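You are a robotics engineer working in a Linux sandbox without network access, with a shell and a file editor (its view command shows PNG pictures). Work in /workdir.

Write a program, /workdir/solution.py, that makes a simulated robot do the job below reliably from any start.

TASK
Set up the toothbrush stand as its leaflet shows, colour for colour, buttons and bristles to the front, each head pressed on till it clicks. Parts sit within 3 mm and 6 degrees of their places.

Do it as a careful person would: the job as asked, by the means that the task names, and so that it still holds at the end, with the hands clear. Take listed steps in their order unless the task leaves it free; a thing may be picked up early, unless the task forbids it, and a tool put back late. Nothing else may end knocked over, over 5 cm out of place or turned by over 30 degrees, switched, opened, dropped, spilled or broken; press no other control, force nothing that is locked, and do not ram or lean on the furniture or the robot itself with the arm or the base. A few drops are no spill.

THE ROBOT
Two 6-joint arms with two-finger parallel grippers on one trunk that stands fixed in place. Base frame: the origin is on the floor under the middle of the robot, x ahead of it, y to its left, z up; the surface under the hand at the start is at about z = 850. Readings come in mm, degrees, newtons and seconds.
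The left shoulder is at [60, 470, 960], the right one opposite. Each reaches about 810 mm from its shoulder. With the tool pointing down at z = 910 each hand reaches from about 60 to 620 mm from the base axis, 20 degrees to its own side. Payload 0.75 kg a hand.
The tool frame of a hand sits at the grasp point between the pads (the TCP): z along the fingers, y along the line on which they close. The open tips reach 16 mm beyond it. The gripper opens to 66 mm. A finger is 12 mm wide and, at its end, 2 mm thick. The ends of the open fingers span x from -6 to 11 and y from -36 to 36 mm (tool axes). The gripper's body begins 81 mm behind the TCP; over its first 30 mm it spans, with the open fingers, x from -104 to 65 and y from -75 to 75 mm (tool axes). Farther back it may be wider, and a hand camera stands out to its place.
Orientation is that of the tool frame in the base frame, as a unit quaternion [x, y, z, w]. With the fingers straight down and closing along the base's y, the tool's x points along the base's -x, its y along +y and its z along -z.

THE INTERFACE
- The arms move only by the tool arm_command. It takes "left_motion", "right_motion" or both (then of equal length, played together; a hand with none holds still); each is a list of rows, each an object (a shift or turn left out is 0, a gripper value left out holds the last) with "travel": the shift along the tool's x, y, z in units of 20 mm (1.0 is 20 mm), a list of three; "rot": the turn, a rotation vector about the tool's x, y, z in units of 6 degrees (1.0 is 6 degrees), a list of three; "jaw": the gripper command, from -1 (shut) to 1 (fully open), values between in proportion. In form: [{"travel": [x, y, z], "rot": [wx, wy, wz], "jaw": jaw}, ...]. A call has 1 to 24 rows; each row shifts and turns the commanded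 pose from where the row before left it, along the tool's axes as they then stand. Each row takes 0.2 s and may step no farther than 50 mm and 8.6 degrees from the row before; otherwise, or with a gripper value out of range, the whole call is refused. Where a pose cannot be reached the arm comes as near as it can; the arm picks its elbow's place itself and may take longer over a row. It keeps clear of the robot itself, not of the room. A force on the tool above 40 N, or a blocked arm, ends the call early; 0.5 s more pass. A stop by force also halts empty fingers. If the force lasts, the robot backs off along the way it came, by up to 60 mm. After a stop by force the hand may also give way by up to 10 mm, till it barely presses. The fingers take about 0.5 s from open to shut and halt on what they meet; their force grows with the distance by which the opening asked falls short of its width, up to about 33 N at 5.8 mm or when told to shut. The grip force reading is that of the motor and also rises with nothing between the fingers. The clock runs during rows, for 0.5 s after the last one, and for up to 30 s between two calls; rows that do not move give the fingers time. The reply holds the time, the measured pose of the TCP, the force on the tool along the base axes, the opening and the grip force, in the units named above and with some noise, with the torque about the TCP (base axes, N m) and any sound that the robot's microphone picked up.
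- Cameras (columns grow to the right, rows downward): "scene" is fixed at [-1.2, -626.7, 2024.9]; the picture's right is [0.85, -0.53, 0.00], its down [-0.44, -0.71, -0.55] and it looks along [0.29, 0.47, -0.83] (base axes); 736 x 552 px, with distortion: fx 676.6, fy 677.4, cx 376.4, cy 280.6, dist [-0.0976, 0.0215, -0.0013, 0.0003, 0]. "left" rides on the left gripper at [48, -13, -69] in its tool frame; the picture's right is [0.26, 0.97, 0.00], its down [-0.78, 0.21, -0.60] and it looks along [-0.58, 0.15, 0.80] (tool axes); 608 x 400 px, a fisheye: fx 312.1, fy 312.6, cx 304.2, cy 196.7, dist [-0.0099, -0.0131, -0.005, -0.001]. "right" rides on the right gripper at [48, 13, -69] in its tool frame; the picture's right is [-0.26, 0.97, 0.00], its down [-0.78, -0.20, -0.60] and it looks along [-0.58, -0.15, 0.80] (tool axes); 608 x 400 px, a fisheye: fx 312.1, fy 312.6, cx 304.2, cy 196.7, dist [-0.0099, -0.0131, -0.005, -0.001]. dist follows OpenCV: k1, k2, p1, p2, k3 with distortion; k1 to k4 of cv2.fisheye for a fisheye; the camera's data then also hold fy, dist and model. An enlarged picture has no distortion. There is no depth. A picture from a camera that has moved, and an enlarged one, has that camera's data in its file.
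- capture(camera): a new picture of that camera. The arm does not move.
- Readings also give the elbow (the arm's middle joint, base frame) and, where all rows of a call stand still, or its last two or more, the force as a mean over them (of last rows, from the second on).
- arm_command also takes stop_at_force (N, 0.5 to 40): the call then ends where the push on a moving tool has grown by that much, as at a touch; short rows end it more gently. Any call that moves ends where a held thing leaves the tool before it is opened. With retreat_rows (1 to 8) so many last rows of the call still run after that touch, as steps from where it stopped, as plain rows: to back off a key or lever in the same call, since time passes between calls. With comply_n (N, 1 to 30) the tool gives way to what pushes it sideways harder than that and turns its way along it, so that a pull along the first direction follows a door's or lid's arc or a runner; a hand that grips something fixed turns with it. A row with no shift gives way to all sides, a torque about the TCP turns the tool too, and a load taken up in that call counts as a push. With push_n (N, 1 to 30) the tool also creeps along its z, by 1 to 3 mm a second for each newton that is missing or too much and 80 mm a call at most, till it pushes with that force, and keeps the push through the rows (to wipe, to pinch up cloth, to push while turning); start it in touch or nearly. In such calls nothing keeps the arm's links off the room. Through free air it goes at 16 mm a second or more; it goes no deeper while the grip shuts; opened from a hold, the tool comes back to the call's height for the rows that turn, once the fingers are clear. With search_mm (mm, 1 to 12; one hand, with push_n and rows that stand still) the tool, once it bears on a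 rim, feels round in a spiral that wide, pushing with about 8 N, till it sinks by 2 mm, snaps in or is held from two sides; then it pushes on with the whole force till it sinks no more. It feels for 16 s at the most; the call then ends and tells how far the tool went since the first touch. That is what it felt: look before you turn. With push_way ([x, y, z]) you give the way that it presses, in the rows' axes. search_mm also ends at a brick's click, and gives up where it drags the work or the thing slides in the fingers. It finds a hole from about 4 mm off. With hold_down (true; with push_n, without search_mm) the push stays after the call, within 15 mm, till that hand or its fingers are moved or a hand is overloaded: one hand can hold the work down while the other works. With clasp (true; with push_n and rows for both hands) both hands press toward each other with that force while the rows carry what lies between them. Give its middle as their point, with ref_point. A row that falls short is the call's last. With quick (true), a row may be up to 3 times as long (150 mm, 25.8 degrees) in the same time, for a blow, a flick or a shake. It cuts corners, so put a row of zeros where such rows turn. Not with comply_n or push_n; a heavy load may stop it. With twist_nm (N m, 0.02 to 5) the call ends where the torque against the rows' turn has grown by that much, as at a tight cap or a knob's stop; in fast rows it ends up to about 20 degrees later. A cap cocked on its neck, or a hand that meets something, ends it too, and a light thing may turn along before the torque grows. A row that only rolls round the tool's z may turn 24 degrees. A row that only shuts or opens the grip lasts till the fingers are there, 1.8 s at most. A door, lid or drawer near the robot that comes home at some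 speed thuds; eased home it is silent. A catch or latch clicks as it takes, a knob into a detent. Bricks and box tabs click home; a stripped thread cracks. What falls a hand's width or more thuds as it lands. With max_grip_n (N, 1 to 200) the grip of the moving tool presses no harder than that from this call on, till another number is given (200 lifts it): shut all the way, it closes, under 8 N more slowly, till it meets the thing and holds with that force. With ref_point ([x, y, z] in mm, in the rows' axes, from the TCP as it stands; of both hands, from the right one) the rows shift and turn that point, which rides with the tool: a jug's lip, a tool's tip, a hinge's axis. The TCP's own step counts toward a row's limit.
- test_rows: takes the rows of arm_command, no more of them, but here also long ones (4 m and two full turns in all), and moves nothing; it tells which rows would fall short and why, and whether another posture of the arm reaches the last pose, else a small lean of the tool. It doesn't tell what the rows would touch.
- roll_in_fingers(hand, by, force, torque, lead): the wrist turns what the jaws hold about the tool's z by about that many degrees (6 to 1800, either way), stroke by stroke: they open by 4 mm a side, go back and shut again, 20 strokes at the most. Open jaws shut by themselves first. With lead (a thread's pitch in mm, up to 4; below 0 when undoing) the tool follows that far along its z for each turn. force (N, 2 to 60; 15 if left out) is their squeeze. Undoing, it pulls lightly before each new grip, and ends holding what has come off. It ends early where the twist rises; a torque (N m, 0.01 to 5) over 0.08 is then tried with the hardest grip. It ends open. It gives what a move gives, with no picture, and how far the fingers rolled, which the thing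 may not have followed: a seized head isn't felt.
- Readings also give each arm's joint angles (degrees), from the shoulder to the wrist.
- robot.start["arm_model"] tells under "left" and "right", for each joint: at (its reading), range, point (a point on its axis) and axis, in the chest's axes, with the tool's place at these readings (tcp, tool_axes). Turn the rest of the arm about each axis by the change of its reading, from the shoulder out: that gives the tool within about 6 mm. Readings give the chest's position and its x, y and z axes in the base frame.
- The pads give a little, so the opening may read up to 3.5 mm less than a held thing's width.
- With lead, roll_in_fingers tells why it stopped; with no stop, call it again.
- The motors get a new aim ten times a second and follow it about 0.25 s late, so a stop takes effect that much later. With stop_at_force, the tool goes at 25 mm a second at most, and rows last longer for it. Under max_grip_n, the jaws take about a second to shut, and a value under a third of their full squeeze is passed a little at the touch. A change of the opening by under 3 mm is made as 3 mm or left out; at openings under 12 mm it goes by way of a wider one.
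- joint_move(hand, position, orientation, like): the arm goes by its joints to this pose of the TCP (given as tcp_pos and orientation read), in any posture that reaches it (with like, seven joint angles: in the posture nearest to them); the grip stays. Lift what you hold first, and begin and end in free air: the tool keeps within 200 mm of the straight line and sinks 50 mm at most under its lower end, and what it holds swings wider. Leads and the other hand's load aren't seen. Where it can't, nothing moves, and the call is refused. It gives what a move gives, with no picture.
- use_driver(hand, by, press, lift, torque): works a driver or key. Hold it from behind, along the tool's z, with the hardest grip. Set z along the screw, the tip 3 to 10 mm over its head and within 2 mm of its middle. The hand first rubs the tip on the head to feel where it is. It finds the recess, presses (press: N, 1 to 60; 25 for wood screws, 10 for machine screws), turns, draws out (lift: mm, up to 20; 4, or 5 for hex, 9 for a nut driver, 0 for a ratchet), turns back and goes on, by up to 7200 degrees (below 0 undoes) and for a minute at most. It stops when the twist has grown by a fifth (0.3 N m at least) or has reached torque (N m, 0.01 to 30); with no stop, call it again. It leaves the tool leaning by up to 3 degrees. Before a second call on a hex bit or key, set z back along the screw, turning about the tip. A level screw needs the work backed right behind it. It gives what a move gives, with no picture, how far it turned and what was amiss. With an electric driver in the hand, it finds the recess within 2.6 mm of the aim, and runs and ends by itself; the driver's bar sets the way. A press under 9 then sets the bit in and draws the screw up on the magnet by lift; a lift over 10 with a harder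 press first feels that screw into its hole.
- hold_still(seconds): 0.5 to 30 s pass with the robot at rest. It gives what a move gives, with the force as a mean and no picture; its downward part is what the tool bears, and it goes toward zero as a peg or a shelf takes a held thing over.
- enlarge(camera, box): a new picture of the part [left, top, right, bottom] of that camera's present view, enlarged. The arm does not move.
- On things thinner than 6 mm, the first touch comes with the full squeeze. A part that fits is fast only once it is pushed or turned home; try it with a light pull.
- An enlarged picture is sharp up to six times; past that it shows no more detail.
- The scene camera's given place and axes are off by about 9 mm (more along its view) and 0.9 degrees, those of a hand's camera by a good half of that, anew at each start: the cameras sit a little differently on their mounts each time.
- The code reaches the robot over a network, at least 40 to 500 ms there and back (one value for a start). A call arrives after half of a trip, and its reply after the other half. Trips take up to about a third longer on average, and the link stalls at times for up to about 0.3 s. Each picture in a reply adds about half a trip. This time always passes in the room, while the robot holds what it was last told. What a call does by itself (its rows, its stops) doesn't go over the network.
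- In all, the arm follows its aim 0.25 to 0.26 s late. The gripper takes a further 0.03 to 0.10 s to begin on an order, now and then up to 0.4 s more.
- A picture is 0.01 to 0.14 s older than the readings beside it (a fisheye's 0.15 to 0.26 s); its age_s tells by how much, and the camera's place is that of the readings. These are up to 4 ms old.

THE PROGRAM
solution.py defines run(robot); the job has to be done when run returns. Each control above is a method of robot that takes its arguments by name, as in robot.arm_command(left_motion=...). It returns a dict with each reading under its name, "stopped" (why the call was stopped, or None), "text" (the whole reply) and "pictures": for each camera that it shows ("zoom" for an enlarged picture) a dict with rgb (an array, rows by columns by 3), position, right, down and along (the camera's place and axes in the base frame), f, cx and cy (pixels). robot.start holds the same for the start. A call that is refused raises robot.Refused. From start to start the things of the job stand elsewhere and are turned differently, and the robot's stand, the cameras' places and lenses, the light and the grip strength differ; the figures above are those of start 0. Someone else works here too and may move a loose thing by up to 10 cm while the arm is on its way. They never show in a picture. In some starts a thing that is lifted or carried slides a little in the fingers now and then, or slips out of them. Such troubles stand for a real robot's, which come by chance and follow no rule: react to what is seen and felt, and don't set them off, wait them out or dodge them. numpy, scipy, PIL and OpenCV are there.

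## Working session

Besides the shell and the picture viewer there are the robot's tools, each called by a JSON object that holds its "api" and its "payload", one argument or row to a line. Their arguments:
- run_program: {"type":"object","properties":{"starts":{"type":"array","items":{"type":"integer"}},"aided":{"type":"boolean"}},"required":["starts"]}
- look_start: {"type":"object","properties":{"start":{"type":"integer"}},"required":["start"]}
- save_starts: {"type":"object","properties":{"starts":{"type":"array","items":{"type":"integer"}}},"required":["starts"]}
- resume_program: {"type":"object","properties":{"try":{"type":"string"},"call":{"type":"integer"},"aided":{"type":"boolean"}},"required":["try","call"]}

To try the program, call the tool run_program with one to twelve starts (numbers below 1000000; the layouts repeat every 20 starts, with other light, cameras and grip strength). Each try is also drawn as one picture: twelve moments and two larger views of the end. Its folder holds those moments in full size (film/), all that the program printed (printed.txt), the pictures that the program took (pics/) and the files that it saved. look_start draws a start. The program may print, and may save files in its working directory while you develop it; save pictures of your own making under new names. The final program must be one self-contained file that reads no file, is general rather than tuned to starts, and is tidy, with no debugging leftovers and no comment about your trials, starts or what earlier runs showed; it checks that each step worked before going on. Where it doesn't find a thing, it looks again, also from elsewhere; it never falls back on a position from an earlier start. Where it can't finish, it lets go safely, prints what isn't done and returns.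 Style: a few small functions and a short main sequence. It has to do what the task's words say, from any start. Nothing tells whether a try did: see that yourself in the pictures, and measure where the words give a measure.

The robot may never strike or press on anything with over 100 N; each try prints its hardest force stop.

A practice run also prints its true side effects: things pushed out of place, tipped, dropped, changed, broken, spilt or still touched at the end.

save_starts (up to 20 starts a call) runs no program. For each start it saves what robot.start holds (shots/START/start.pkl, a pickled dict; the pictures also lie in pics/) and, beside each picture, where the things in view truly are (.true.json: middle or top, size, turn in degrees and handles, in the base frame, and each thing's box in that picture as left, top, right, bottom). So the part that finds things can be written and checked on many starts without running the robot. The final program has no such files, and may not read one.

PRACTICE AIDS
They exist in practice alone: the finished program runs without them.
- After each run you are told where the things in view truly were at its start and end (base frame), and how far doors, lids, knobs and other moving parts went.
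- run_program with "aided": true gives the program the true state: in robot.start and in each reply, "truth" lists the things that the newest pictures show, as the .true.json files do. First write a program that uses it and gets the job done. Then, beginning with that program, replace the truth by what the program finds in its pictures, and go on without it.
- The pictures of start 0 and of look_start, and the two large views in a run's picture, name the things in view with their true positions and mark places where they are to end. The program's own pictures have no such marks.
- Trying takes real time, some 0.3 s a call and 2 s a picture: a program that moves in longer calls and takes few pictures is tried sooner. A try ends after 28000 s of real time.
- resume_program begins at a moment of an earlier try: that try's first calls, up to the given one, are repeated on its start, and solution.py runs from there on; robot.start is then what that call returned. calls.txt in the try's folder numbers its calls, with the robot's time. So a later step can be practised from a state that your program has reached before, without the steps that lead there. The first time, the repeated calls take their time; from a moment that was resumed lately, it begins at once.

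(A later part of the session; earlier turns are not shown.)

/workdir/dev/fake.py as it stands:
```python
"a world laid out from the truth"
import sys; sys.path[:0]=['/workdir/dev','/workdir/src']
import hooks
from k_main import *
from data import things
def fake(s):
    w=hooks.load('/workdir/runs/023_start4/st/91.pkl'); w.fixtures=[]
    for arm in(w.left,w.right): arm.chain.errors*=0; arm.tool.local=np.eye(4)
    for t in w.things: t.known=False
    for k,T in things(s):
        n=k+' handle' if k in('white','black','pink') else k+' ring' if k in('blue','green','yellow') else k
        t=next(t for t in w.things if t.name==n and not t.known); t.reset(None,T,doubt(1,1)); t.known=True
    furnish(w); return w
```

```bash
cd /workdir; cat src/g_plan.py src/h_survey.py src/i_base.py
```

```text
from f_world import *  # DEV

# ---------------------------------------------------------------- keeping clear

def balls(low, high, radius):
    """Balls (x, y, z, r) that fill a box."""
    ticks = [np.linspace(a + radius - 2, b - radius + 2, int((b - a - 2 * radius + 4) / radius / 1.4) + 2) for a, b in zip(low, high)]
    return np.array([(*p, radius) for p in itertools.product(*ticks)])


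def finger_balls(side):
    ends = np.vstack([finger(side, False), finger(side, True)[4:]]).reshape(-1, 4, 3)
    corners = np.vstack([np.linspace(a, b, int((a[0, 2] - b[0, 2]) / 5) + 1, endpoint=False) for a, b in zip(ends, ends[1:])])
    points = np.concatenate([corners, (corners + corners[:, [1, 3, 0, 2]]) / 2], 1).reshape(-1, 3)
    return np.c_[points, np.zeros(len(points))]


FINGERS = finger_balls(1), finger_balls(-1)
GRIPPER = np.vstack([balls(*box) for box in BOXES])
RIM = TABLE + 12  # all but the fingers stays above the rims of the trays
SIGHT = np.array([-np.sin(15 * DEG), 0, np.cos(15 * DEG)])  # the way past the fingers from a hand's camera


class Stuck(Exception):
    """Something can't be done."""


class Lost(Stuck):
    """A part isn't where it was thought to be."""


class World:
    """The arms, the things around them, and ways between them."""

    def __init__(self, robot):
        names = ["base"] + [name for name in KINDS if name not in ("base", "head", "cover")] + ["head", "cover"] * 3
        self.robot, self.belief, self.fixtures = robot, Belief(len(names) + 7), []
        self.left, self.right = Arm(robot, "left", self.belief), Arm(robot, "right", self.belief)
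        self.things = [Thing(self.belief, name, KINDS[name]) for name in names]
        self.base, self.probe = self.things[0], Frame(self.belief)

    def named(self, word):
        return [thing for thing in self.things if word in thing.name]

    def other(self, arm):
        return self.right if arm is self.left else self.left

    def obstacles(self, skip):
        hands = [part for arm in (self.left, self.right) if arm not in skip for part in arm.parts()]
        return self.fixtures + hands + [(t.shape, t.pose) for t in self.things if t.known and t not in skip]

    def room(self, arm, path, width, obstacles, load=None, floor=TABLE + 5):
        """The clearance, up to 25 mm, of the arm and its load (points in the tool's axes) at each step of a path."""
        hand = np.vstack([f + (0, side * width / 2, 0, 0) for f, side in zip(FINGERS, (1, -1))] + [GRIPPER])
        if load is not None:
            hand = np.vstack([hand, np.c_[load, np.zeros(len(load))]])
        points = []
        for q in path:
            T, joints, _ = linkage(arm.shoulder, q + arm.chain.errors)
            points.append(np.vstack([apply(T @ arm.tool.local, hand[:, :3]), np.linspace(joints[3], joints[2], 7)]))
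        points, radii = np.array(points), np.r_[hand[:, 3], 45, 50, np.full(5, 38)]
        gaps = np.minimum(points[..., 2] - np.where(radii > 0, RIM + radii, floor), 25)
        for shape, T in obstacles:
            local = apply(inv(T), points)
            near = (np.abs(local - shape.middle) - (shape.high - shape.middle)).max(2) - radii < 25
            if near.any():
                gaps[near] = np.minimum(gaps[near], shape.distance(local[near]) - radii[np.nonzero(near)[1]])
        return gaps.min(1)

    def route(self, arm, goal):
        """Corners of a clear way to the joint angles goal: straight if that will do, else back and over."""
        load = apply(arm.held.local, arm.held.shape.paint[0]) if arm.held else None
        obstacles = self.obstacles([arm, arm.held])
        first, last = self.room(arm, [arm.q, goal], arm.width, obstacles, load, TABLE)
        best = -np.inf, None
        for back, rise in sorted(itertools.product((0, 50, 110), (0, 40, 90, 150, 220, 290)), key=sum):
            ends = [arm.truly(q) for q in (arm.q, goal)]
            top = min(T[2, 3] for T in ends) + rise
            vias = [arm.reach(shift(*-back * T[:2, 2], max(top - T[2, 3], 0)) @ T) for T in ends]
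            corners = [arm.q] + [q for q in vias if q is not None] + [goal]
            path = np.vstack([np.linspace(a, b, int(np.abs(a - b).max() / (2 * DEG)) + 2) for a, b in zip(corners, corners[1:])])
            run = np.cumsum(np.r_[0, norm(np.diff([arm.place(q)[:3, 3] for q in path], axis=0))])
            needed = np.minimum(20, np.minimum(first + 0.15 * run, last + 0.15 * (run[-1] - run)))
            spare = (self.room(arm, path, arm.width, obstacles, load, TABLE) - needed).min()
            best = max(best, (spare, corners), key=lambda b: b[0])
            if spare > -2:
                break
        if best[0] < -12:
            raise Stuck(f"the {arm.hand} arm has no clear way")
        return [b for a, b in zip(best[1], best[1][1:]) if np.abs(a - b).max() > 0.2 * DEG or b is goal]

    def move(self, arm, T):
        if not arm.follow(arm.sweep(self.route(arm, arm.joints(T)))):
            raise Stuck(f"the {arm.hand} arm was stopped on its way")

    def park(self, arm):
        T = aimed((260, 490 * arm.side, 1190), 0, 10 * DEG)
        if arm.miss(T) > 40:
            self.move(arm, T)

    def viewpoints(self, arm, point, distance, azimuth, tilt, skip=()):
        """Clear poses from which the camera sees a point, the nearest to a wanted direction first."""
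        obstacles = self.obstacles([arm, arm.held])
        turns = itertools.product(np.arange(-90, 91, 15), np.arange(-60, 61, 10), (1, 1.25, 1.5))
        for a, t, far in sorted(turns, key=lambda c: np.hypot(c[0] / 2, c[1]) + 60 * c[2]):
            T = aimed((0, 0, 0), azimuth + a * DEG, tilt + t * DEG)
            T[:3, 3] = point - apply(T, arm.mount[:3, 3] + far * distance * SIGHT)
            q, eye = arm.reach(T), apply(T, arm.mount[:3, 3])
            if q is None or strain(q) > 1 or self.room(arm, [q], arm.width, obstacles)[0] < 20:
                continue
            if not any(shape.hides(apply(inv(S), [point]), apply(inv(S), eye), 3)[0] for shape, S in self.obstacles([arm, *skip])):
                yield T

    def view(self, arm, around=None, radius=0):
        """A picture from a hand's camera: all that it sees, or enlarged around a point."""
        if around is None:
            return View(self, arm, self.robot.capture(camera=arm.hand)["pictures"][arm.hand])
        at, lens = apply(inv(arm.camera.pose), around), arm.lens
        half = np.clip(lens.focal[0] * radius / norm(at), 45, 190)
        middle = lens.project(at).clip(half, lens.size - 1 - half)
        box = np.r_[middle - half, middle + half].round().astype(int).tolist()
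        return View(self, arm, self.robot.enlarge(camera=arm.hand, box=box)["pictures"]["zoom"])

    def look(self, arm, around=None, radius=0):
        """Take a picture and follow all things in it; view.seen tells which are there and which are not."""
        view = self.view(arm, around, radius)
        note("shot", self)  # DEV
        view.seen = {t: view.track(t) for t in sorted(self.things, key=lambda t: -t.shape.radius) if t.known}
        note("view", view)  # DEV
        return view


def strain(q):
    """How awkward a posture is: 0 at ease, over 1 near a limit or a singular wrist."""
    elbow, roll, pitch = q[2:5] / DEG
    return max((45 - elbow) / 18, (35 - pitch) / 18, (pitch - 100) / 17, (abs(roll) - 100) / 45, 0)
from g_plan import *  # DEV

# ---------------------------------------------------------------- finding things

def sees(world, arm, point, distance, azimuth, tilt, skip=()):
    """Move to a viewpoint and look; None if there is no such place."""
    for T in itertools.islice(world.viewpoints(arm, point, distance, azimuth, tilt, skip), 1):
        world.move(arm, T)
        return world.look(arm)


def find_fingers(world, view):
    """Tie a camera to the fingers that it shows."""
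    jaws = world.probe
    jaws.reset(view.arm.tool, np.eye(4), doubt(0.25, 0.2))
    jaws.shape = view.jaws
    fit, J = view.fit(jaws, [])
    note("track", view, jaws, fit)  # DEV
    if fit.quality > 0.5:
        world.belief.absorb(fit, J)


def calibrate(world, arm):
    """Find the base and view it from several sides, which tells how the arm truly stands."""
    base, side = world.base, arm.side
    for x, y, azimuth in ((420, 0, -35), (440, -70, -35), (400, 70, -20), (480, 0, -60), (370, -60, -10)):
        view = sees(world, arm, np.array([x, y * side, TABLE]), 370, azimuth * side * DEG, 10 * DEG, world.things)
        found = view.seen.get(base) or view.find(base)
        note("view", view)  # DEV
        if found:
            break
    else:
        raise Stuck("the base isn't to be seen")
    for distance, azimuth, tilt in ((300, -65, 0), (290, -35, 35), (300, 5, 15)):
        view = sees(world, arm, base.middle, distance, azimuth * side * DEG, tilt * DEG, [base])
    find_fingers(world, view)


def own_parts(world, arm):
    return [t for t in world.things[1:] if (t.name == "bar" or " " in t.name) == (arm is world.left)]


def survey(world, arm):
    """Find the parts on an arm's side of the table."""
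    x, y = world.base.middle[0], arm.side
    for dx, dy, azimuth, tilt in ((0, 250, -10, 10), (0, 360, 10, 10), (-60, 120, -20, 0), (70, 280, -50, 0), (70, 300, 40, 0),
                                  (-40, 460, 0, 0), (-80, 280, 20, 0), (100, 420, 0, 10)):
        missing = [t for t in own_parts(world, arm) if not t.known]
        if not missing:
            return
        view = sees(world, arm, np.array([x + dx, y * dy, TABLE]), 380, azimuth * y * DEG, tilt * DEG, world.things)
        for thing in missing:
            view.find(thing)
        note("view", view)  # DEV


def furnish(world):
    """Work out from the parts where the trays' collars and the leaflet stand, and where the base has room."""
    if not all(t.known for t in world.named("handle") + world.named("head")):
        raise Stuck("not all handles and heads are to be seen")
    handles, heads = (np.array(sorted((t.pose[:3, 3] for t in world.named(word)), key=lambda p: p[1])) for word in ("handle", "head"))
    trays = [pose(rz(heading(row[2] - row[0]) - np.pi / 2), (*row.mean(0)[:2], TRAY)) for row in (handles, heads)]
    world.fixtures += [(COLLAR, shift(x, y, TABLE)) for x, y, _ in [*handles, apply(trays[1], (154, -33, 0))]]
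    world.spots = np.vstack([apply(trays[0], [(-72, y, 0) for y in (-60, 0, 60)]),
                             apply(trays[1], [(x, y, 0) for x in (-15, 40, 95) for y in (-90, -30, 30, 75)])])
    x, left, right = np.median(handles[:, 0]), handles[0, 1] - 46, heads[2, 1] + 42
    middle, spare = (left + right) / 2, max((left - right) / 2 - BASE.radius - 14, 0)
    y = np.clip(-25, middle - spare, middle + spare)
    world.pivot, world.site = np.array([x - 20, middle, TABLE]), np.array([x - 80, y, TABLE])
    world.fixtures.append((LEAFLET, shift(max(x + 140, apply(world.base.pose, BASE.points)[:, 0].max()), middle, TABLE)))


def locate(world, thing):
    """Look at a part from near by, and from other sides till it is clear where it is and which way it faces."""
    arm = world.left if thing.middle[1] > world.site[1] else world.right
    world.park(world.other(arm))
    thing.loosen((3, 3, 0.3), (0.2, 0.2, 3))
    for azimuth in (-10, -45, 25, -70, 55):
        if not thing.known:
            survey(world, arm)
        if not thing.known:
            break
        view = sees(world, arm, thing.middle, 230, azimuth * arm.side * DEG, 35 * DEG, [thing])
        if view and view.seen[thing] is False:
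            thing.known = False
            view.find(thing)
            note("MOVED", thing.name, thing.known, thing.pose[:3, 3])  # DEV
        elif view and view.seen[thing]:
            if not thing.turn_known:
                world.look(arm, thing.middle, thing.shape.radius).find_turn(thing)
            if thing.turn_known:
                return
    raise Stuck(f"the {thing.name} isn't clearly to be seen")
from h_survey import *  # DEV

# ---------------------------------------------------------------- facing the base towards the robot

FACING = -np.pi / 2
DRAG, DOWN = 10.0, 2.5  # N that it takes to slide the base, and that keep the fingers from riding up


def across(at, height, side, tilt):
    """The hand in the base's axes, with its lowest corners across a pocket."""
    return aimed((*at, DECK + height), side * DEG, tilt * DEG) @ shift(-7.2, 0, -16.5)


def stroke(world, holds, width, poses, leads, push):
    """Take the base through as many of the poses as the best of the holds allows; the hand turns ahead by the leads."""
    base = world.base
    riders = [t for t in world.things if t.parent is base]
    others, best = world.obstacles([world.left, world.right, base, *riders]), (2, None)

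    def free(arm, T, hand):
        q = arm.reach(T @ hand)
        near = others + [(t.shape, T @ t.local) for t in riders]
        return q is not None and strain(q) < 0.7 and world.room(arm, [q], width, near)[0] > 4

    for arm, hold in itertools.product((world.left, world.right), holds):
        hands = [shift(z=45) @ hold] + [pose(rz(lead) @ hold[:3, :3], hold[:3, 3]) for lead in leads]
        steps = list(itertools.takewhile(lambda s: free(arm, *s), zip(poses[:1] + poses, hands)))
        path = [arm.joints(T @ hand) for T, hand in steps]
        if path:
            merit = len(path) - max(map(strain, path)) - 10 * abs(lean(hold) - 155 * DEG)
            best = max(best, (merit, (arm, hold, path[1:])), key=lambda b: b[0])
    if not best[1]:
        raise Stuck("the base's pockets are out of reach")
    arm, hold, path = best[1]
    note("stroke", arm.hand, round(heading(hold[:, 2]) / DEG), round(180 - lean(hold) / DEG), len(path), len(poses))  # DEV
    world.park(world.other(arm))
    arm.jaws(width)
    world.move(arm, shift(z=45) @ base.pose @ hold)
    for height in (16, 0):
        world.look(arm)
        arm.settle(shift(z=height) @ base.pose @ hold, 1.2, 3)
    arm.jaws(0, max_grip_n=200)
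    note("grip", arm.width)  # DEV
    arm.follow(path, [arm.give(q, push - DOWN * UP, arm.place(q)[:3, 3]) for q in path], free=False)
    base.reset(None, poses[len(path) - 1], doubt((8, 8, 0.3), (0.1, 0.1, 8)))
    arm.follow(arm.line(base.pose @ hold), free=False)
    arm.jaws(width)
    arm.follow(arm.line(shift(z=50) @ arm.tool.pose, 12))
    see_base(world, arm)


def see_base(world, arm):
    for azimuth in (-40, -10, -70):
        view = sees(world, arm, world.base.middle, 300, azimuth * arm.side * DEG, 20 * DEG, world.things)
        if view and (view.seen[world.base] or view.find(world.base)):
            note("base", world.base.pose[:3, 3], heading(world.base.pose[:, 0]) / DEG)  # DEV
            return
    raise Stuck("the base isn't to be seen")


def slide_base(world, to):
    """Draw the base to a place by the tube's socket."""
    holds = [across(TUBE_AT, 5, side, tilt) for side in range(0, 360, 20) for tilt in (15, 25, 35, 45)]
    for _ in range(3):
        way = to - world.base.pose[:3, 3]
        if norm(way) < 16:
            return
        poses = [shift(*way * s) @ world.base.pose for s in np.linspace(0, 1, int(norm(way) / 6) + 3)]
        stroke(world, holds, 54, poses, np.zeros(len(poses)), DRAG * way / norm(way))


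def turn_base(world):
    """Turn the base to face the robot, with the fingers on the floss pocket like a spanner on a nut."""
    holds = [across(FLOSS_AT, 1.5, side, tilt) for side in (0, 180) for tilt in (10, 18, 25, 32, 40)]
    for _ in range(9):
        turn = wrap(FACING - heading(world.base.pose[:, 0]))
        if abs(turn) < 8 * DEG:
            return
        slide_base(world, world.pivot)
        turn = wrap(FACING - heading(world.base.pose[:, 0]))
        turns = np.r_[np.zeros(4), np.linspace(0, min(abs(turn), 60 * DEG), int(min(abs(turn) / DEG, 60) / 4) + 2)]
        leads = np.minimum(np.minimum(5 * np.arange(len(turns)), 20) * DEG + turns / 2, 32 * DEG)
        poses = [world.base.pose @ pose(rz(np.sign(turn) * a)) for a in turns]
        stroke(world, holds, 40, poses, np.sign(turn) * leads, 0 * UP)
```

```bash
cd /workdir; cat src/j_pick.py src/k_main.py; cat dev/hooks.py
```

```text
from i_base import *  # DEV

# ---------------------------------------------------------------- bringing a part to its place

class Way:
    """How a sort of part is handled.

    It is gripped at one of the heights and tilts, from one of the sides (azimuth: width), at a depth along the fingers.
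    Its fit begins at the height entry over its seat, it is free of all at the height clear, and it is let go at drop.
    """

    def __init__(self, heights, tilts, sides, entry, clear=None, drop=0.0, depth=7.0, aside=((0, 0, 0),) * 2, squeeze=200, play=8, loose=4, turns=False):
        self.heights, self.tilts, self.depth, self.aside, self.squeeze = heights, tilts, depth, aside, squeeze
        self.sides = sides if isinstance(sides, dict) else dict.fromkeys(range(0, 360, 10), sides)
        self.entry, self.clear, self.drop, self.play, self.loose, self.turns = entry, clear or entry, drop, play, loose, turns


WAYS = {"bar": Way([13], range(20, 56, 5), {0: 44, 90: 40, 180: 44, 270: 40}, 4.3, 8, depth=12, aside=((-42, 0, 0), (2.5, 32.5, 3.5))),
        "handle": Way([62, 80, 114], range(30, 71, 5), 27.8, 18, turns=True),
        "ring": Way([4.8], range(20, 56, 5), 22, 9, 29, drop=4, depth=11.5, squeeze=12, play=2),
        "head": Way([16], range(35, 71, 5), 15.3, 20, turns=True),
        "cover": Way([17], range(10, 61, 5), dict.fromkeys(range(0, 360, 90), 20.6), 21.7, depth=9, squeeze=10, loose=22),
        "cup": Way([40, 60], range(30, 71, 5), 53, 7.7, squeeze=10),
        "tube": Way([29], range(40, 71, 5), 30.8, 15.5, squeeze=12, turns=True),
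        "floss": Way([30, 38], range(20, 66, 5), {0: 18, 90: 41.8, 180: 18, 270: 41.8}, 11.4, squeeze=20)}
HOPELESS = 14  # the cost of a grip that won't do
MARGIN = 14  # how much wider than a part the jaws open


def upright(T):
    return pose(rz(heading(T[:, 0])), T[:3, 3])


class Job:
    """A part, the arm that brings it and its seat on a host."""

    def __init__(self, world, arm, thing, host, seat):
        self.world, self.arm, self.thing, self.host, self.seat = world, arm, thing, host, seat
        self.way, self.helper = WAYS[thing.name.split()[-1]], world.other(arm)
        self.clicked = thing.name != "head" or host is world.base
        self.cost = self.plan()

    @property
    def goal(self):
        return self.host.pose @ self.seat

    def hand(self, height):
        """The tool's pose that holds the part at a height over its seat."""
        return self.goal @ shift(z=height) @ inv(self.thing.local)

    def plan(self):
        """Choose the grip, and the turn of the part in its seat, that suit both ends of the way best."""
        world, arm, thing, way = self.world, self.arm, self.thing, self.way
        ends = upright(thing.pose), self.goal @ shift(z=way.drop)
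        others = world.obstacles([world.left, world.right, thing, self.host, self.host.parent])

        def grip(height, tilt, side):
            return pose(rz(side * DEG)) @ aimed(way.aside[side % 180 > 0] + height * UP, 0, tilt * DEG) @ shift(-2.3, 0, -way.depth)

        @functools.cache
        def posture(end, *hold):
            T = ends[end] @ grip(*hold)
            path = [arm.reach(P) for P in (T, T @ shift(z=-20), T @ shift(z=-45), shift(z=way.clear - way.drop + 10) @ T)]
            return path, np.inf if any(q is None for q in path) else 3 * max(map(strain, path)) ** 2

        @functools.cache
        def crowding(end, width, *hold):
            path = posture(end, *hold)[0]
            own = [(thing.shape, ends[end]), (self.host.shape, self.host.pose), (BASE, world.base.pose)]
            near, far = world.room(arm, path[:3], width, own).min(), world.room(arm, path, width, others, floor=0).min()
            return 3 * np.exp(-near / 2) + 5 * np.exp(-far / 5)

        choices = []
        for height, tilt, side in itertools.product(way.heights, way.tilts, way.sides):
            for turn in range(0, 360, round(thing.kind.period / DEG) or 10):
                holds = (0, height, tilt, side), (1, height, tilt, (side + turn) % 360)
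                choices.append((sum(posture(*h)[1] for h in holds) + ((tilt - np.mean(way.tilts)) / 40) ** 2, holds, turn))
        best = HOPELESS, None, 0
        for cost, holds, turn in sorted(choices):
            if cost > best[0]:
                break
            width = min(way.sides[holds[0][3]] + MARGIN, 66)
            best = min(best, (cost + sum(crowding(h[0], width, *h[1:]) for h in holds), holds, turn), key=lambda b: b[0])
        self.chosen = best  # DEV
        if best[1]:
            self.grip, self.width = grip(*best[1][0][1:]), way.sides[best[1][0][3]]
            self.seat = self.seat @ pose(rz(best[2] * DEG))
        return best[0]

    def grasp(self):
        """Come up to the part along the fingers, looking on the way, and shut them on it."""
        world, arm, thing = self.world, self.arm, self.thing
        arm.jaws(self.width + MARGIN)
        world.move(arm, upright(thing.pose) @ self.grip @ shift(z=-45))
        for back in (22, 0):
            if world.look(arm).seen[thing] is False:
                raise Lost(f"the {thing.name} has moved")
            arm.settle(upright(thing.pose) @ self.grip @ shift(z=-back), 1 + back / 10)
        arm.jaws(0, max_grip_n=self.way.squeeze)
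        note("grip", arm.width, self.width)  # DEV
        if not -6 < arm.width - self.width < 4:
            raise Lost(f"the fingers missed the {thing.name}")
        thing.attach(arm.tool)
        arm.held, thing.placed = thing, False
        thing.loosen(1, 1.5)

    def follow_held(self):
        """See how the part sits in the fingers, even if it has slid there."""
        for _ in range(3):
            if self.arm.width < self.width - 6:
                raise Lost(f"the {self.thing.name} has slipped out")
            if self.world.look(self.arm).seen[self.thing] is not False:
                return
            note("SLID", self.thing.name)  # DEV
            self.thing.loosen(4, 8)

    def off(self):
        """Where the part's foot is, from its seat."""
        return self.thing.pose[:3, 3] - self.goal[:3, 3]

    def twist(self):
        return wrap(heading((inv(self.goal) @ self.thing.pose)[:, 0]), self.thing.kind.period or 1e-9)

    def funnel(self, height):
        """Where the foot should be at a height: on a slope that leads into the fit."""
        aside = self.arm.slope(self.hand(self.way.entry))[:2] * max(height - self.way.entry - 1, 0)
        return np.r_[aside * min(1, self.way.play / (norm(aside) + 1e-9)), height]

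    def over(self, height):
        return shift(*self.funnel(height)) @ self.hand(0)

    def watch(self, height):
        """See the part and its seat from both hands, enlarged around a height over the seat."""
        self.arm.tool.forget(0.7, doubt(0.8, 0.3))
        self.thing.loosen(0.3, (0.8, 0.8, 0.6))
        self.host.loosen(0.2, 0.2)
        views = [self.world.look(arm, apply(self.goal, height * UP), 25 + self.thing.shape.high[0]) for arm in (self.arm, self.helper)]
        note("rel", offset(self.goal, self.thing.pose) / doubt(1, 1))  # DEV
        return any(view.seen[self.thing] for view in views)

    def bring(self):
        world, arm, way = self.world, self.arm, self.way
        arm.follow(arm.line(shift(z=35) @ arm.tool.pose))
        self.follow_held()
        note("held", offset(inv(self.grip), self.thing.local) / doubt(1, 1))  # DEV
        world.move(arm, self.over(way.clear + 24))
        azimuth = heading(arm.tool.pose[:, 2]) + arm.side * np.pi / 2
        for T in itertools.islice(world.viewpoints(self.helper, apply(self.goal, (0, 0, way.entry)), 250, azimuth, 45 * DEG, [self.thing, self.host]), 1):
            world.move(self.helper, T)

    def lower(self, height, step, patience=np.inf):
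        """Come down to a height in steps; false if the part stays behind by more than patience."""
        lag, trace = 0, []
        for _ in range(20):
            now = self.off()
            if now[2] <= height or lag > patience:
                break
            aside = (self.funnel(now[2] - step) - self.funnel(now[2]) + 0.6 * (self.funnel(now[2]) - now)) * (1, 1, 0)
            self.arm.slide(aside * (now[2] > self.way.entry - self.way.loose) - step * UP)
            lag = max(lag + step + self.off()[2] - now[2], 0) * (now[2] < self.way.entry + 2.5)
            trace.append(rz(-self.arm.q[0]) @ self.off() - self.way.entry * UP)  # DEV
        note("lower", *trace)  # DEV
        return self.off()[2] <= height

    def enter(self):
        arm, way = self.arm, self.way
        for attempt in range(8):
            arm.tool.forget(0.7, doubt(0.8, 0.3))
            self.thing.loosen(1.5, 2.5)
            self.follow_held()
            self.world.look(self.helper)
            arm.follow(arm.line(self.over(way.clear + 16), 3))
            self.lower(way.entry + 9, 4)
            self.watch(way.entry + 5)
            if self.lower(way.entry - 3.3, 2.5, 8):
                self.lower(way.drop + 2.5, 3.5, 7)
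                note("down", attempt, offset(self.goal, self.thing.pose) / doubt(1, 1), arm.force)  # DEV
                return
            arm.follow(arm.line(self.over(way.clear + 24)))
        raise Stuck(f"the {self.thing.name} doesn't go in")

    def align(self):
        """Turn a part that stands in its seat to face the front."""
        for _ in range(3):
            self.thing.loosen(0.3, (0.5, 0.5, 2))
            self.watch(0.62 * self.thing.shape.high[2])
            if abs(self.twist()) < 1.8 * DEG:
                return
            self.arm.follow(self.arm.line(self.hand(self.off()[2]), 3), free=False)

    def press(self):
        """Push straight down, harder and harder, till it clicks."""
        arm, q = self.arm, self.arm.q
        point, aim, trim, start = self.thing.pose[:3, 3], arm.aim, np.zeros(6), arm.tool.pose
        for force in (5, 10, 14, 18, 22, 26, 30):
            trim += 0.7 * (arm.joints(shift(z=arm.tool.pose[2, 3] - start[2, 3]) @ start) - arm.q)
            done = arm.send(arm.rows(np.linspace(arm.aim, aim + arm.give(q, -force * UP, point) + trim, 4)[1:]) + [{}])
            note("press", force, offset(self.goal, self.thing.pose) / doubt(1, 1), arm.force, arm.width)  # DEV
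            self.clicked = self.clicked or "snap" in arm.heard or "click" in arm.heard
            if self.clicked or not done or self.off()[2] < -4:
                break
        arm.send(arm.rows(np.linspace(arm.aim, arm.q - arm.sag(arm.q) + arm.bias, 6)[1:]) + [{}])

    def release(self):
        world, arm, thing = self.world, self.arm, self.thing
        arm.follow([arm.q], free=False)
        arm.jaws(self.width + MARGIN)
        thing.reset(self.host, self.seat @ pose(rz(self.twist()), 4 * UP * (not self.clicked)), doubt(1.5, (2.5, 2.5, 4)))
        arm.held, thing.placed = None, True
        arm.follow(arm.line(arm.tool.pose @ shift(z=-50)))
        self.host.loosen(0.3, 0.5)

    def sits(self):
        """Look whether the part sits as it should."""
        seen = self.world.look(self.arm).seen[self.thing]
        seen = self.watch(0.62 * self.thing.shape.high[2]) or seen
        note("END", self.thing.name, seen, self.clicked, offset(self.goal, self.thing.pose) / doubt(1, 1))  # DEV
        note("truth", self)  # DEV
        if not seen:
            raise Lost(f"the {self.thing.name} isn't in its place")
        return self.clicked and norm(self.off()) < 2.4 and abs(self.twist()) < 3.5 * DEG and lean(inv(self.goal) @ self.thing.pose) < 4 * DEG

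    def seat_it(self):
        if self.way.turns:
            self.align()
        if not self.clicked:
            self.press()
        self.release()

    def give_up(self):
        """Open the hand and draw it back from a part that isn't where it should be."""
        arm, thing = self.arm, self.thing
        arm.jaws(self.width + MARGIN)
        arm.held, thing.placed = None, False
        thing.attach(None)
        arm.follow(arm.line(shift(z=15) @ arm.tool.pose @ shift(z=-40)))

    def carry(self):
        note("plan", self.thing.name, self.arm.hand, round(self.cost, 1), self.chosen[1:])  # DEV
        self.world.park(self.helper)
        self.grasp()
        self.bring()
        self.enter()
        self.seat_it()

    def check(self):
        """Take the part again and set it right as long as it doesn't sit well; a head is then pressed by its neck."""
        if not self.clicked:
            self.grip, self.width = shift(z=11) @ self.grip, 13
        for again in range(3):
            if self.sits() or again == 2:
                break
            self.grasp()
            self.watch(self.way.entry + 5)
            self.arm.follow(self.arm.line(self.hand(self.off()[2]), 3), free=False)
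            self.seat_it()
        note("mark", self.world, self.thing.name)  # DEV
from j_pick import *  # DEV

# ---------------------------------------------------------------- the job

ORDER = (("pink", 65), ("white", -65), ("black", 0))


def easiest(world, things, host, seat):
    return min((Job(world, arm, thing, host, seat) for arm in (world.left, world.right) for thing in things), key=lambda job: job.cost)


def relay(world, things, host, seat, limit):
    """The job that sets one of the things down where a second grip gets it to the seat for less than the limit."""
    base, best = world.base, None
    for thing in things:
        start, others = thing.local, world.obstacles([world.left, world.right, thing])
        room = np.min([shape.distance(apply(inv(T), world.spots + 12 * UP)) for shape, T in others], 0)
        spots = [world.spots[i] for i in np.argsort(-room)[:8] if room[i] > thing.shape.high[0] + 12]
        for spot, turn in itertools.product(spots, np.arange(0, thing.kind.period or 1, (thing.kind.period or 4) / 4)):
            there = pose(rz(turn), spot)
            thing.local = there
            second = easiest(world, [thing], host, seat).cost
            thing.local = start
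            if second < limit:
                job = easiest(world, [thing], base, inv(base.pose) @ there)
                if max(job.cost, second) < limit:
                    best, limit = job, max(job.cost, second)
            if limit < 2.5:
                return best
    return best


def put(world, word, host, seat):
    """Bring a part of a sort to a seat, with a change of grip on the way if no one grip suits both ends."""
    for thing in world.named(word):  # DEV
        if thing.placed and thing.parent is host and norm(thing.local[:3, 3] - seat[:3, 3]) < 9:  # DEV
            return thing  # DEV
    for _ in range(6):
        things = [thing for thing in world.named(word) if not thing.placed]
        for thing in things:
            locate(world, thing)
        job = direct = easiest(world, things, host, seat)
        if direct.cost > 6:
            job = relay(world, things, host, seat, direct.cost - 2) or direct
        if job.cost >= HOPELESS:
            raise Stuck(f"the {word} is out of reach")
        try:
            job.carry()
            if job is direct:
                job.check()
                return job.thing
            job.thing.attach(None)
            job.thing.placed = False
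        except Lost as trouble:
            note("LOST", trouble)  # DEV
            job.give_up()
    raise Stuck(f"the {word} can't be put in its place")


def look_around(world):
    world.park(world.left)
    for arm in (world.right, world.left):
        calibrate(world, arm)
        survey(world, arm)
        world.park(arm)
    note("unknown", [t.name for t in world.things if not t.known])  # DEV
    furnish(world)
    note("mark", world, "surveyed")  # DEV


def set_up(world):
    base, (bar,) = world.base, world.named("bar")
    if norm(bar.pose[:2, 3] - world.pivot[:2]) < 170:
        put(world, "bar", base, shift(*ROW, DECK))
    if not any(t.placed for t in world.named("handle")):  # DEV
        turn_base(world)
        slide_base(world, world.site)
        note("mark", world, "faced")  # DEV
    if not bar.placed:
        put(world, "bar", base, shift(*ROW, DECK))
    bar.local = bar.local @ pose(rz(np.pi * (bar.local[0, 0] < 0)))
    for colour, x in ORDER:
        put(world, f"{colour} handle", bar, shift(x))
    handles = world.named("handle")[::-1]
    for handle, colour in zip(handles, ("green", "yellow", "blue")):
        put(world, f"{colour} ring", handle, shift(z=136))
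    heads = [put(world, "head", handle, pose(rz(-heading(handle.local[:, 0]) / 2), 145 * UP)) for handle in handles[::-1]]
    for head in heads:
        put(world, "cover", head, shift(0, -3.75, 54.3))
    for word, at in (("cup", CUP_AT), ("tube", TUBE_AT), ("floss", FLOSS_AT)):
        put(world, word, base, shift(*at, DECK))
"""dev hooks: note() calls in the sources end up here"""
import builtins,os,pickle,time,sys
sys.path[:0]=['/workdir/src']
import numpy as np, cv2
cv2.setNumThreads(1)
from d_see import *
np.set_printoptions(precision=1,suppress=True,linewidth=220)
LOG=[]; S=dict(live=False,n=0,calls=0,fits=[],truth=None)
def say(*a):
    if S['live']:
        with open('log.txt','a') as f: print(f"[{S['calls']}]",*a,file=f)
def overlay(view):
    im=np.ascontiguousarray(view.picture.rgb[...,::-1])
    for t in view.things:
        if not t.known or norm(t.middle-view.pose[:3,3])>520: continue
        o=Outline(t.shape,inv(view.pose)@t.pose,view.picture,view.screens(t),300)
        if len(o.points)==0: continue
        m,tr,_=o.misses(1.5)
        for u,mm,tt in list(zip(o.pixels,m,tr))[::2]:
            cv2.circle(im,tuple(np.round(u*16).astype(int)),9,(0,255,0) if abs(mm)<1.3 and tt>.3 else (255,0,255),-1,cv2.LINE_AA,4)
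    return im
def short(n): return ''.join(w[:4] if i==0 else w[0].upper() for i,w in enumerate(n.split()))
def note(tag,*a):
    if not S['live']: LOG.append((tag,*a)); return
    if tag in('track','find'):
        v,t,f=a
        if f.length: S['fits'].append(f"{'?' if tag=='find' else ''}{short(getattr(t,'name','jaws'))} {f.edges:.2f}/{f.colour:.2f}/s{f.share:.1f}/z{f.surprise:.0f}".replace('0.','.'))
    elif tag=='view':
        S['n']+=1; v=a[0]; os.makedirs('ov',exist_ok=True); cv2.imwrite(f"ov/{S['n']:03d}.jpg",overlay(v),[1,88])
        say(f"view {S['n']} {v.arm.hand[0]}",' '.join(S['fits'])); S['fits']=[]
    elif tag=='follow':
        arm,q,free=a; d=arm.place(arm.q)[:3,3]-arm.place(q)[:3,3]
        say('  go',arm.place(q)[:3,3].round(),'miss',d,'dq',np.array2string((arm.q-q)/DEG,precision=2),'F',arm.force.round(),'w',arm.width,'' if free else 'contact')
    elif tag=='truth':
        j=a[0]; TR=S['seen']
        def tp(t):
            c=[x for x in TR if x['k']==key(t.name)]
            if not c: return None
            x=min(c,key=lambda x:norm(np.array(x['centre'])-t.middle)); return x
        x,b,h=tp(j.thing),tp(j.world.base),tp(j.host)
        if x and b:
            B=pose(rz(b['yaw']*DEG),(*b['centre'][:2],850)); per=j.thing.kind.period/DEG or 1e-9
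            E=inv(j.world.base.pose)@j.thing.pose
            say('TRUE',j.thing.name,'at',apply(inv(B),x['centre']),'yaw %.0f'%wrap(x['yaw']-b['yaw'],per),'tilt',x['tilt'],'| est',apply(E,j.thing.shape.middle),'yaw %.1f'%wrap(heading(E[:,0])/DEG,per),'age',S['calls']-x['call'])
    elif tag in('mark','shot'):
        w=a[0]; r=w.robot; objs=[w,w.left,w.right]
        for o in objs: o.robot=None
        for arm in objs[1:]: arm.lens.cache={}; arm.lens.tones=arm.lens.smooth=arm.lens.rgb=None
        os.makedirs('st',exist_ok=True); Saver(open(f"st/{'v' if tag=='shot' else ''}{S['calls']}.pkl",'wb')).dump(w)
        for o in objs: o.robot=r
        if tag=='mark': say('MARK',*a[1:],'cpu %.0f'%time.process_time())
    else: say(tag,*a)
builtins.note=note
def fixed():
    import c_parts as c
    d={('shape',n):k.shape for n,k in c.KINDS.items()}; d.update({('kind',n):k for n,k in c.KINDS.items()}); d['collar',]=c.COLLAR; d['leaflet',]=c.LEAFLET
    return d
class Saver(pickle.Pickler):
    def persistent_id(s,o):
        if type(o).__name__ in('Shape','Kind'): return next((k for k,v in fixed().items() if v is o),('none',))
class Loader(pickle.Unpickler):
    def persistent_load(s,k): return fixed().get(k)
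def load(path):
    w=Loader(open(path,'rb')).load()
    import c_parts as c
    for t in w.things: t.kind=c.KINDS[t.name]; t.shape=t.kind.shape
    return w
def shot(run,call):
    "the world before the picture of that call, and its view"
    import glob,json,f_world
    run=glob.glob(f'/workdir/runs/{run}*')[0]; w=load(f'{run}/st/v{call}.pkl'); d=pickle.load(open(f'{run}/st/p{call}.pkl','rb'))
    d['rgb']=cv2.imdecode(d['rgb'],1); return w,f_world.View(w,getattr(w,d['hand']),d)
def key(n):
    n=n.split(); return next((k for k in('base','bar','white','black','pink','blue','green','yellow','cover','head','cup','tube','floss') if k in n),' '.join(n))
S['seen']=[]
def spy(truth):
    "keeps the newest true places and logs what has moved"
    truth=truth['things'] if isinstance(truth,dict) else truth
    for t in truth:
        if 'centre' not in t: continue
        t=dict(t,k=key(t['name']),call=S['calls']); same=[x for x in S['seen'] if x['k']==t['k']]
        d=lambda x:norm(np.subtract(x['centre'],t['centre'])); old=min(same,key=d) if same else None
        if old and (d(old)<12 or t['k'] not in('head','cover')): S['seen'].remove(old)
        if old and (d(old)>3 or abs(t['tilt']-old['tilt'])>3 or abs(wrap(t['yaw']-old['yaw'],360))>3): S.setdefault('moves',[]).append(f"{t['k']} {t['centre']} y{t['yaw']:.0f} t{t['tilt']} d{d(old):.0f}".replace('.0',''))
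        S['seen'].append(t)
    if S.get('moves'): say('  spy','; '.join(S.pop('moves')))
class Rec:
    "wraps robot: counts and logs calls"
    def __init__(s,robot,calls=0):
        s._r=robot; s.start=robot.start; s.Refused=robot.Refused; s.f=open('log.pkl','wb'); S.update(live=True,calls=calls)
    def __getattr__(s,name):
        def call(**kw):
            r=getattr(s._r,name)(**kw); S['calls']+=1
            for p in (r.get('pictures') or {}).values():
                os.makedirs('st',exist_ok=True); pickle.dump({**p,'hand':kw.get('camera'),'rgb':cv2.imencode('.png',p['rgb'])[1]},open(f"st/p{S['calls']}.pkl",'wb'))
            if r.get('truth') and r.get('pictures'): spy(r['truth'])
            d={k:v for k,v in r.items() if k not in('pictures','scene','left','right','zoom')}
            pickle.dump((name,kw,d),s.f); s.f.flush()
            extra=[l for l in r['text'].splitlines() if any(w in l.lower() for w in('sound','click','thud','heard'))]
            if r['stopped'] or extra: say('!!',name,r['stopped'],*extra)
            return r
        return call
def restore(robot,path):
    w=load(path); robot=Rec(robot,int(os.path.basename(path)[:-4].lstrip('v')))
    for o in(w,w.left,w.right): o.robot=robot
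    return w
```

```bash
cd /workdir; cat tmp/s1.py; cat tmp/s3.py; ls runs; ls runs/040_start22 | head -20
```

```text
"find benchmark: runs, kinds"
import sys; sys.path[:0]=['/workdir/dev']
from fake import *
import glob,os,re,time,f_world,collections
tot=collections.defaultdict(lambda:np.zeros(4)); kinds=sys.argv[2].split(','); verbose=len(sys.argv)>3
real=f_world.likeliest; last={}
def spy(s,p,n): last['S']=list(s); last['b']=real(last['S'],p,n); return last['b']
f_world.likeliest=spy
for run in sorted(sum([glob.glob('runs/'+a) for a in sys.argv[1].split(',')],[])):
    s=int(run.split('start')[1]); L=things(s%20); log=open(run+'/log.txt').read(); end=int(re.search(r'\[(\d+)\] unknown',log)[1])
    calls=sorted(c for c in(int(os.path.basename(f)[1:-4]) for f in glob.glob(run+'/st/v*.pkl')) if c<=end)
    for c in calls:
        w,v=hooks.shot(os.path.basename(run),c)
        if not w.base.known: continue
        v.track(w.base); M=w.base.pose@inv(dict(L)['base']); pool=list(L); true={}
        for t in w.things[1:]:
            i=next(i for i,(k,T) in enumerate(pool) if k==hooks.key(t.name)); true[t]=M@pool.pop(i)[1]; t.reset(None,true[t],doubt(1,1)); t.known=True
        mine=[t for t in own_parts(w,v.arm) if kinds==['all'] or hooks.key(t.name) in kinds]
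        vis=[t for t in mine if norm(true[t][:2,3]-v.pose[:2,3])<320 and Outline(t.shape,inv(v.pose)@true[t],v.picture,v.screens(t)).share>.8]
        for t in w.things[1:]: t.known=False
        logs={}
        for t in mine:
            hooks.LOG.clear(); t0=time.time(); ok=v.find(t); k=hooks.key(t.name); tot[k][3]+=time.time()-t0; logs[k]=(dict(last),[l[3] for l in hooks.LOG if l[0]=='find'])
            if ok and min(norm(true[u][:2,3]-t.pose[:2,3]) for u in mine if u.name==t.name)>18:
                tot[k][2]+=1
                if verbose: print('FALSE',s,c,k,t.pose[:3,3],['%.2f/%.2f/%.1f/L%.0f'%(f.edges,f.colour,f.share,f.length) for f in logs[k][1]])
        for u in vis:
            k=hooks.key(u.name); tot[k][1]+=1
            if any(t.known and t.name==u.name and norm(true[u][:2,3]-t.pose[:2,3])<18 for t in mine): tot[k][0]+=1
            elif verbose:
                l,fits=logs[k]; near=lambda T:norm(T[:2,3]-true[u][:2,3])<15
                print('miss',s,c,k,'true %.2f'%max([x for x,T in l['S'] if near(T)],default=-9),*['%.2f%s:%.2f/%.2f'%(max(x for x,U in l['S'] if U is T),'*'*int(near(T)),f.edges,f.colour) for T,f in zip(l['b'],fits)])
print({k:'%d/%d f%d %.0fs'%tuple(x) for k,x in tot.items()})
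"dump candidate features"
import sys; sys.path[:0]=['/workdir/dev']
from fake import *
import glob,os,re,time,f_world,pickle
real=f_world.likeliest; last={}
def spy(s,p,n): last['S']=list(s); last['b']=real(last['S'],p,n); return last['b']
f_world.likeliest=spy; rows=[]
for run in sorted(sum([glob.glob('runs/'+a) for a in sys.argv[1].split(',')],[])):
    s=int(run.split('start')[1]); L=things(s%20); log=open(run+'/log.txt').read(); end=int(re.search(r'\[(\d+)\] unknown',log)[1])
    calls=sorted(c for c in(int(os.path.basename(f)[1:-4]) for f in glob.glob(run+'/st/v*.pkl')) if c<=end)
    for c in calls:
        w,v=hooks.shot(os.path.basename(run),c)
        if not w.base.known: continue
        v.track(w.base); M=w.base.pose@inv(dict(L)['base']); done=set()
        for t in own_parts(w,v.arm):
            k=hooks.key(t.name)
            if k in done: continue
            done.add(k)
            for u in w.things[1:]: u.known=False
            hooks.LOG.clear(); v.find(t); t.known=False
            for T,f in zip(last['b'],[l[3] for l in hooks.LOG if l[0]=='find']):
                if not f.length: continue
                W=v.pose@f.T; d=min(norm((M@U)[:2,3]-W[:2,3]) for n,U in L if n==k)
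                P,N,Tn=t.shape.paint; eye=inv(f.T)[:3,3]; p=v.picture
                ok=(((eye-P)*N).sum(1)/norm(eye-P)>.3)&~t.shape.hides(P,eye); U=p.project(apply(f.T,P)); ok&=p.holds(U)
                for sh,S,g in v.screens(t): ok&=~sh.hides(apply(inv(S)@f.T,P),inv(S)[:3,3],1)
                m=p.match(U,Tn); body=np.arange(len(P))<40
                rows.append(dict(s=s,c=c,k=k,d=d,score=max(x for x,U_ in last['S'] if U_ is T),edges=f.edges,rim=f.colour,share=f.share,paint=m[ok].mean() if ok.any() else 0,body=m[ok&body].mean() if (ok&body).any() else 0,len=f.length,T=f.T,z=f.surprise))
pickle.dump(rows,open(sys.argv[2],'wb'))
002_start1
003_start0
004_start1
004_start10
004_start11
004_start1234
004_start14
004_start15
004_start2
004_start20
004_start3
004_start41
004_start5
004_start7
005_start11
005_start15
006_start15
007_start10
008_start10
008_start31
009_start10
009_start19
009_start4
010_start4
011_start4
012_start4
013_start0
013_start1
013_start2
013_start3
013_start4
013_start5
013_start6
013_start7
013_start8
013_start9
014_start10
014_start11
014_start12
014_start13
014_start14
014_start15
014_start16
014_start17
014_start18
014_start19
015_start15
016_start12
016_start13
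017_start13
017_start4
018_start4
019_start4
020_start4
021_start13
021_start2
021_start4
022_start4
023_start4
024_start4
025_start4
026_start4
027_start4
028_start4
029_start4
030_start4
031_start4
032_start4
033_start4
034_start4
035_start4
036_start4
037_start4
038_start4
039_start4
040_start22
040_start24
040_start27
040_start30
040_start31
040_start35
040_start36
040_start39
calls.txt
film
film.png
log.pkl
log.txt
ov
pics
printed.txt
solution.py
st
```

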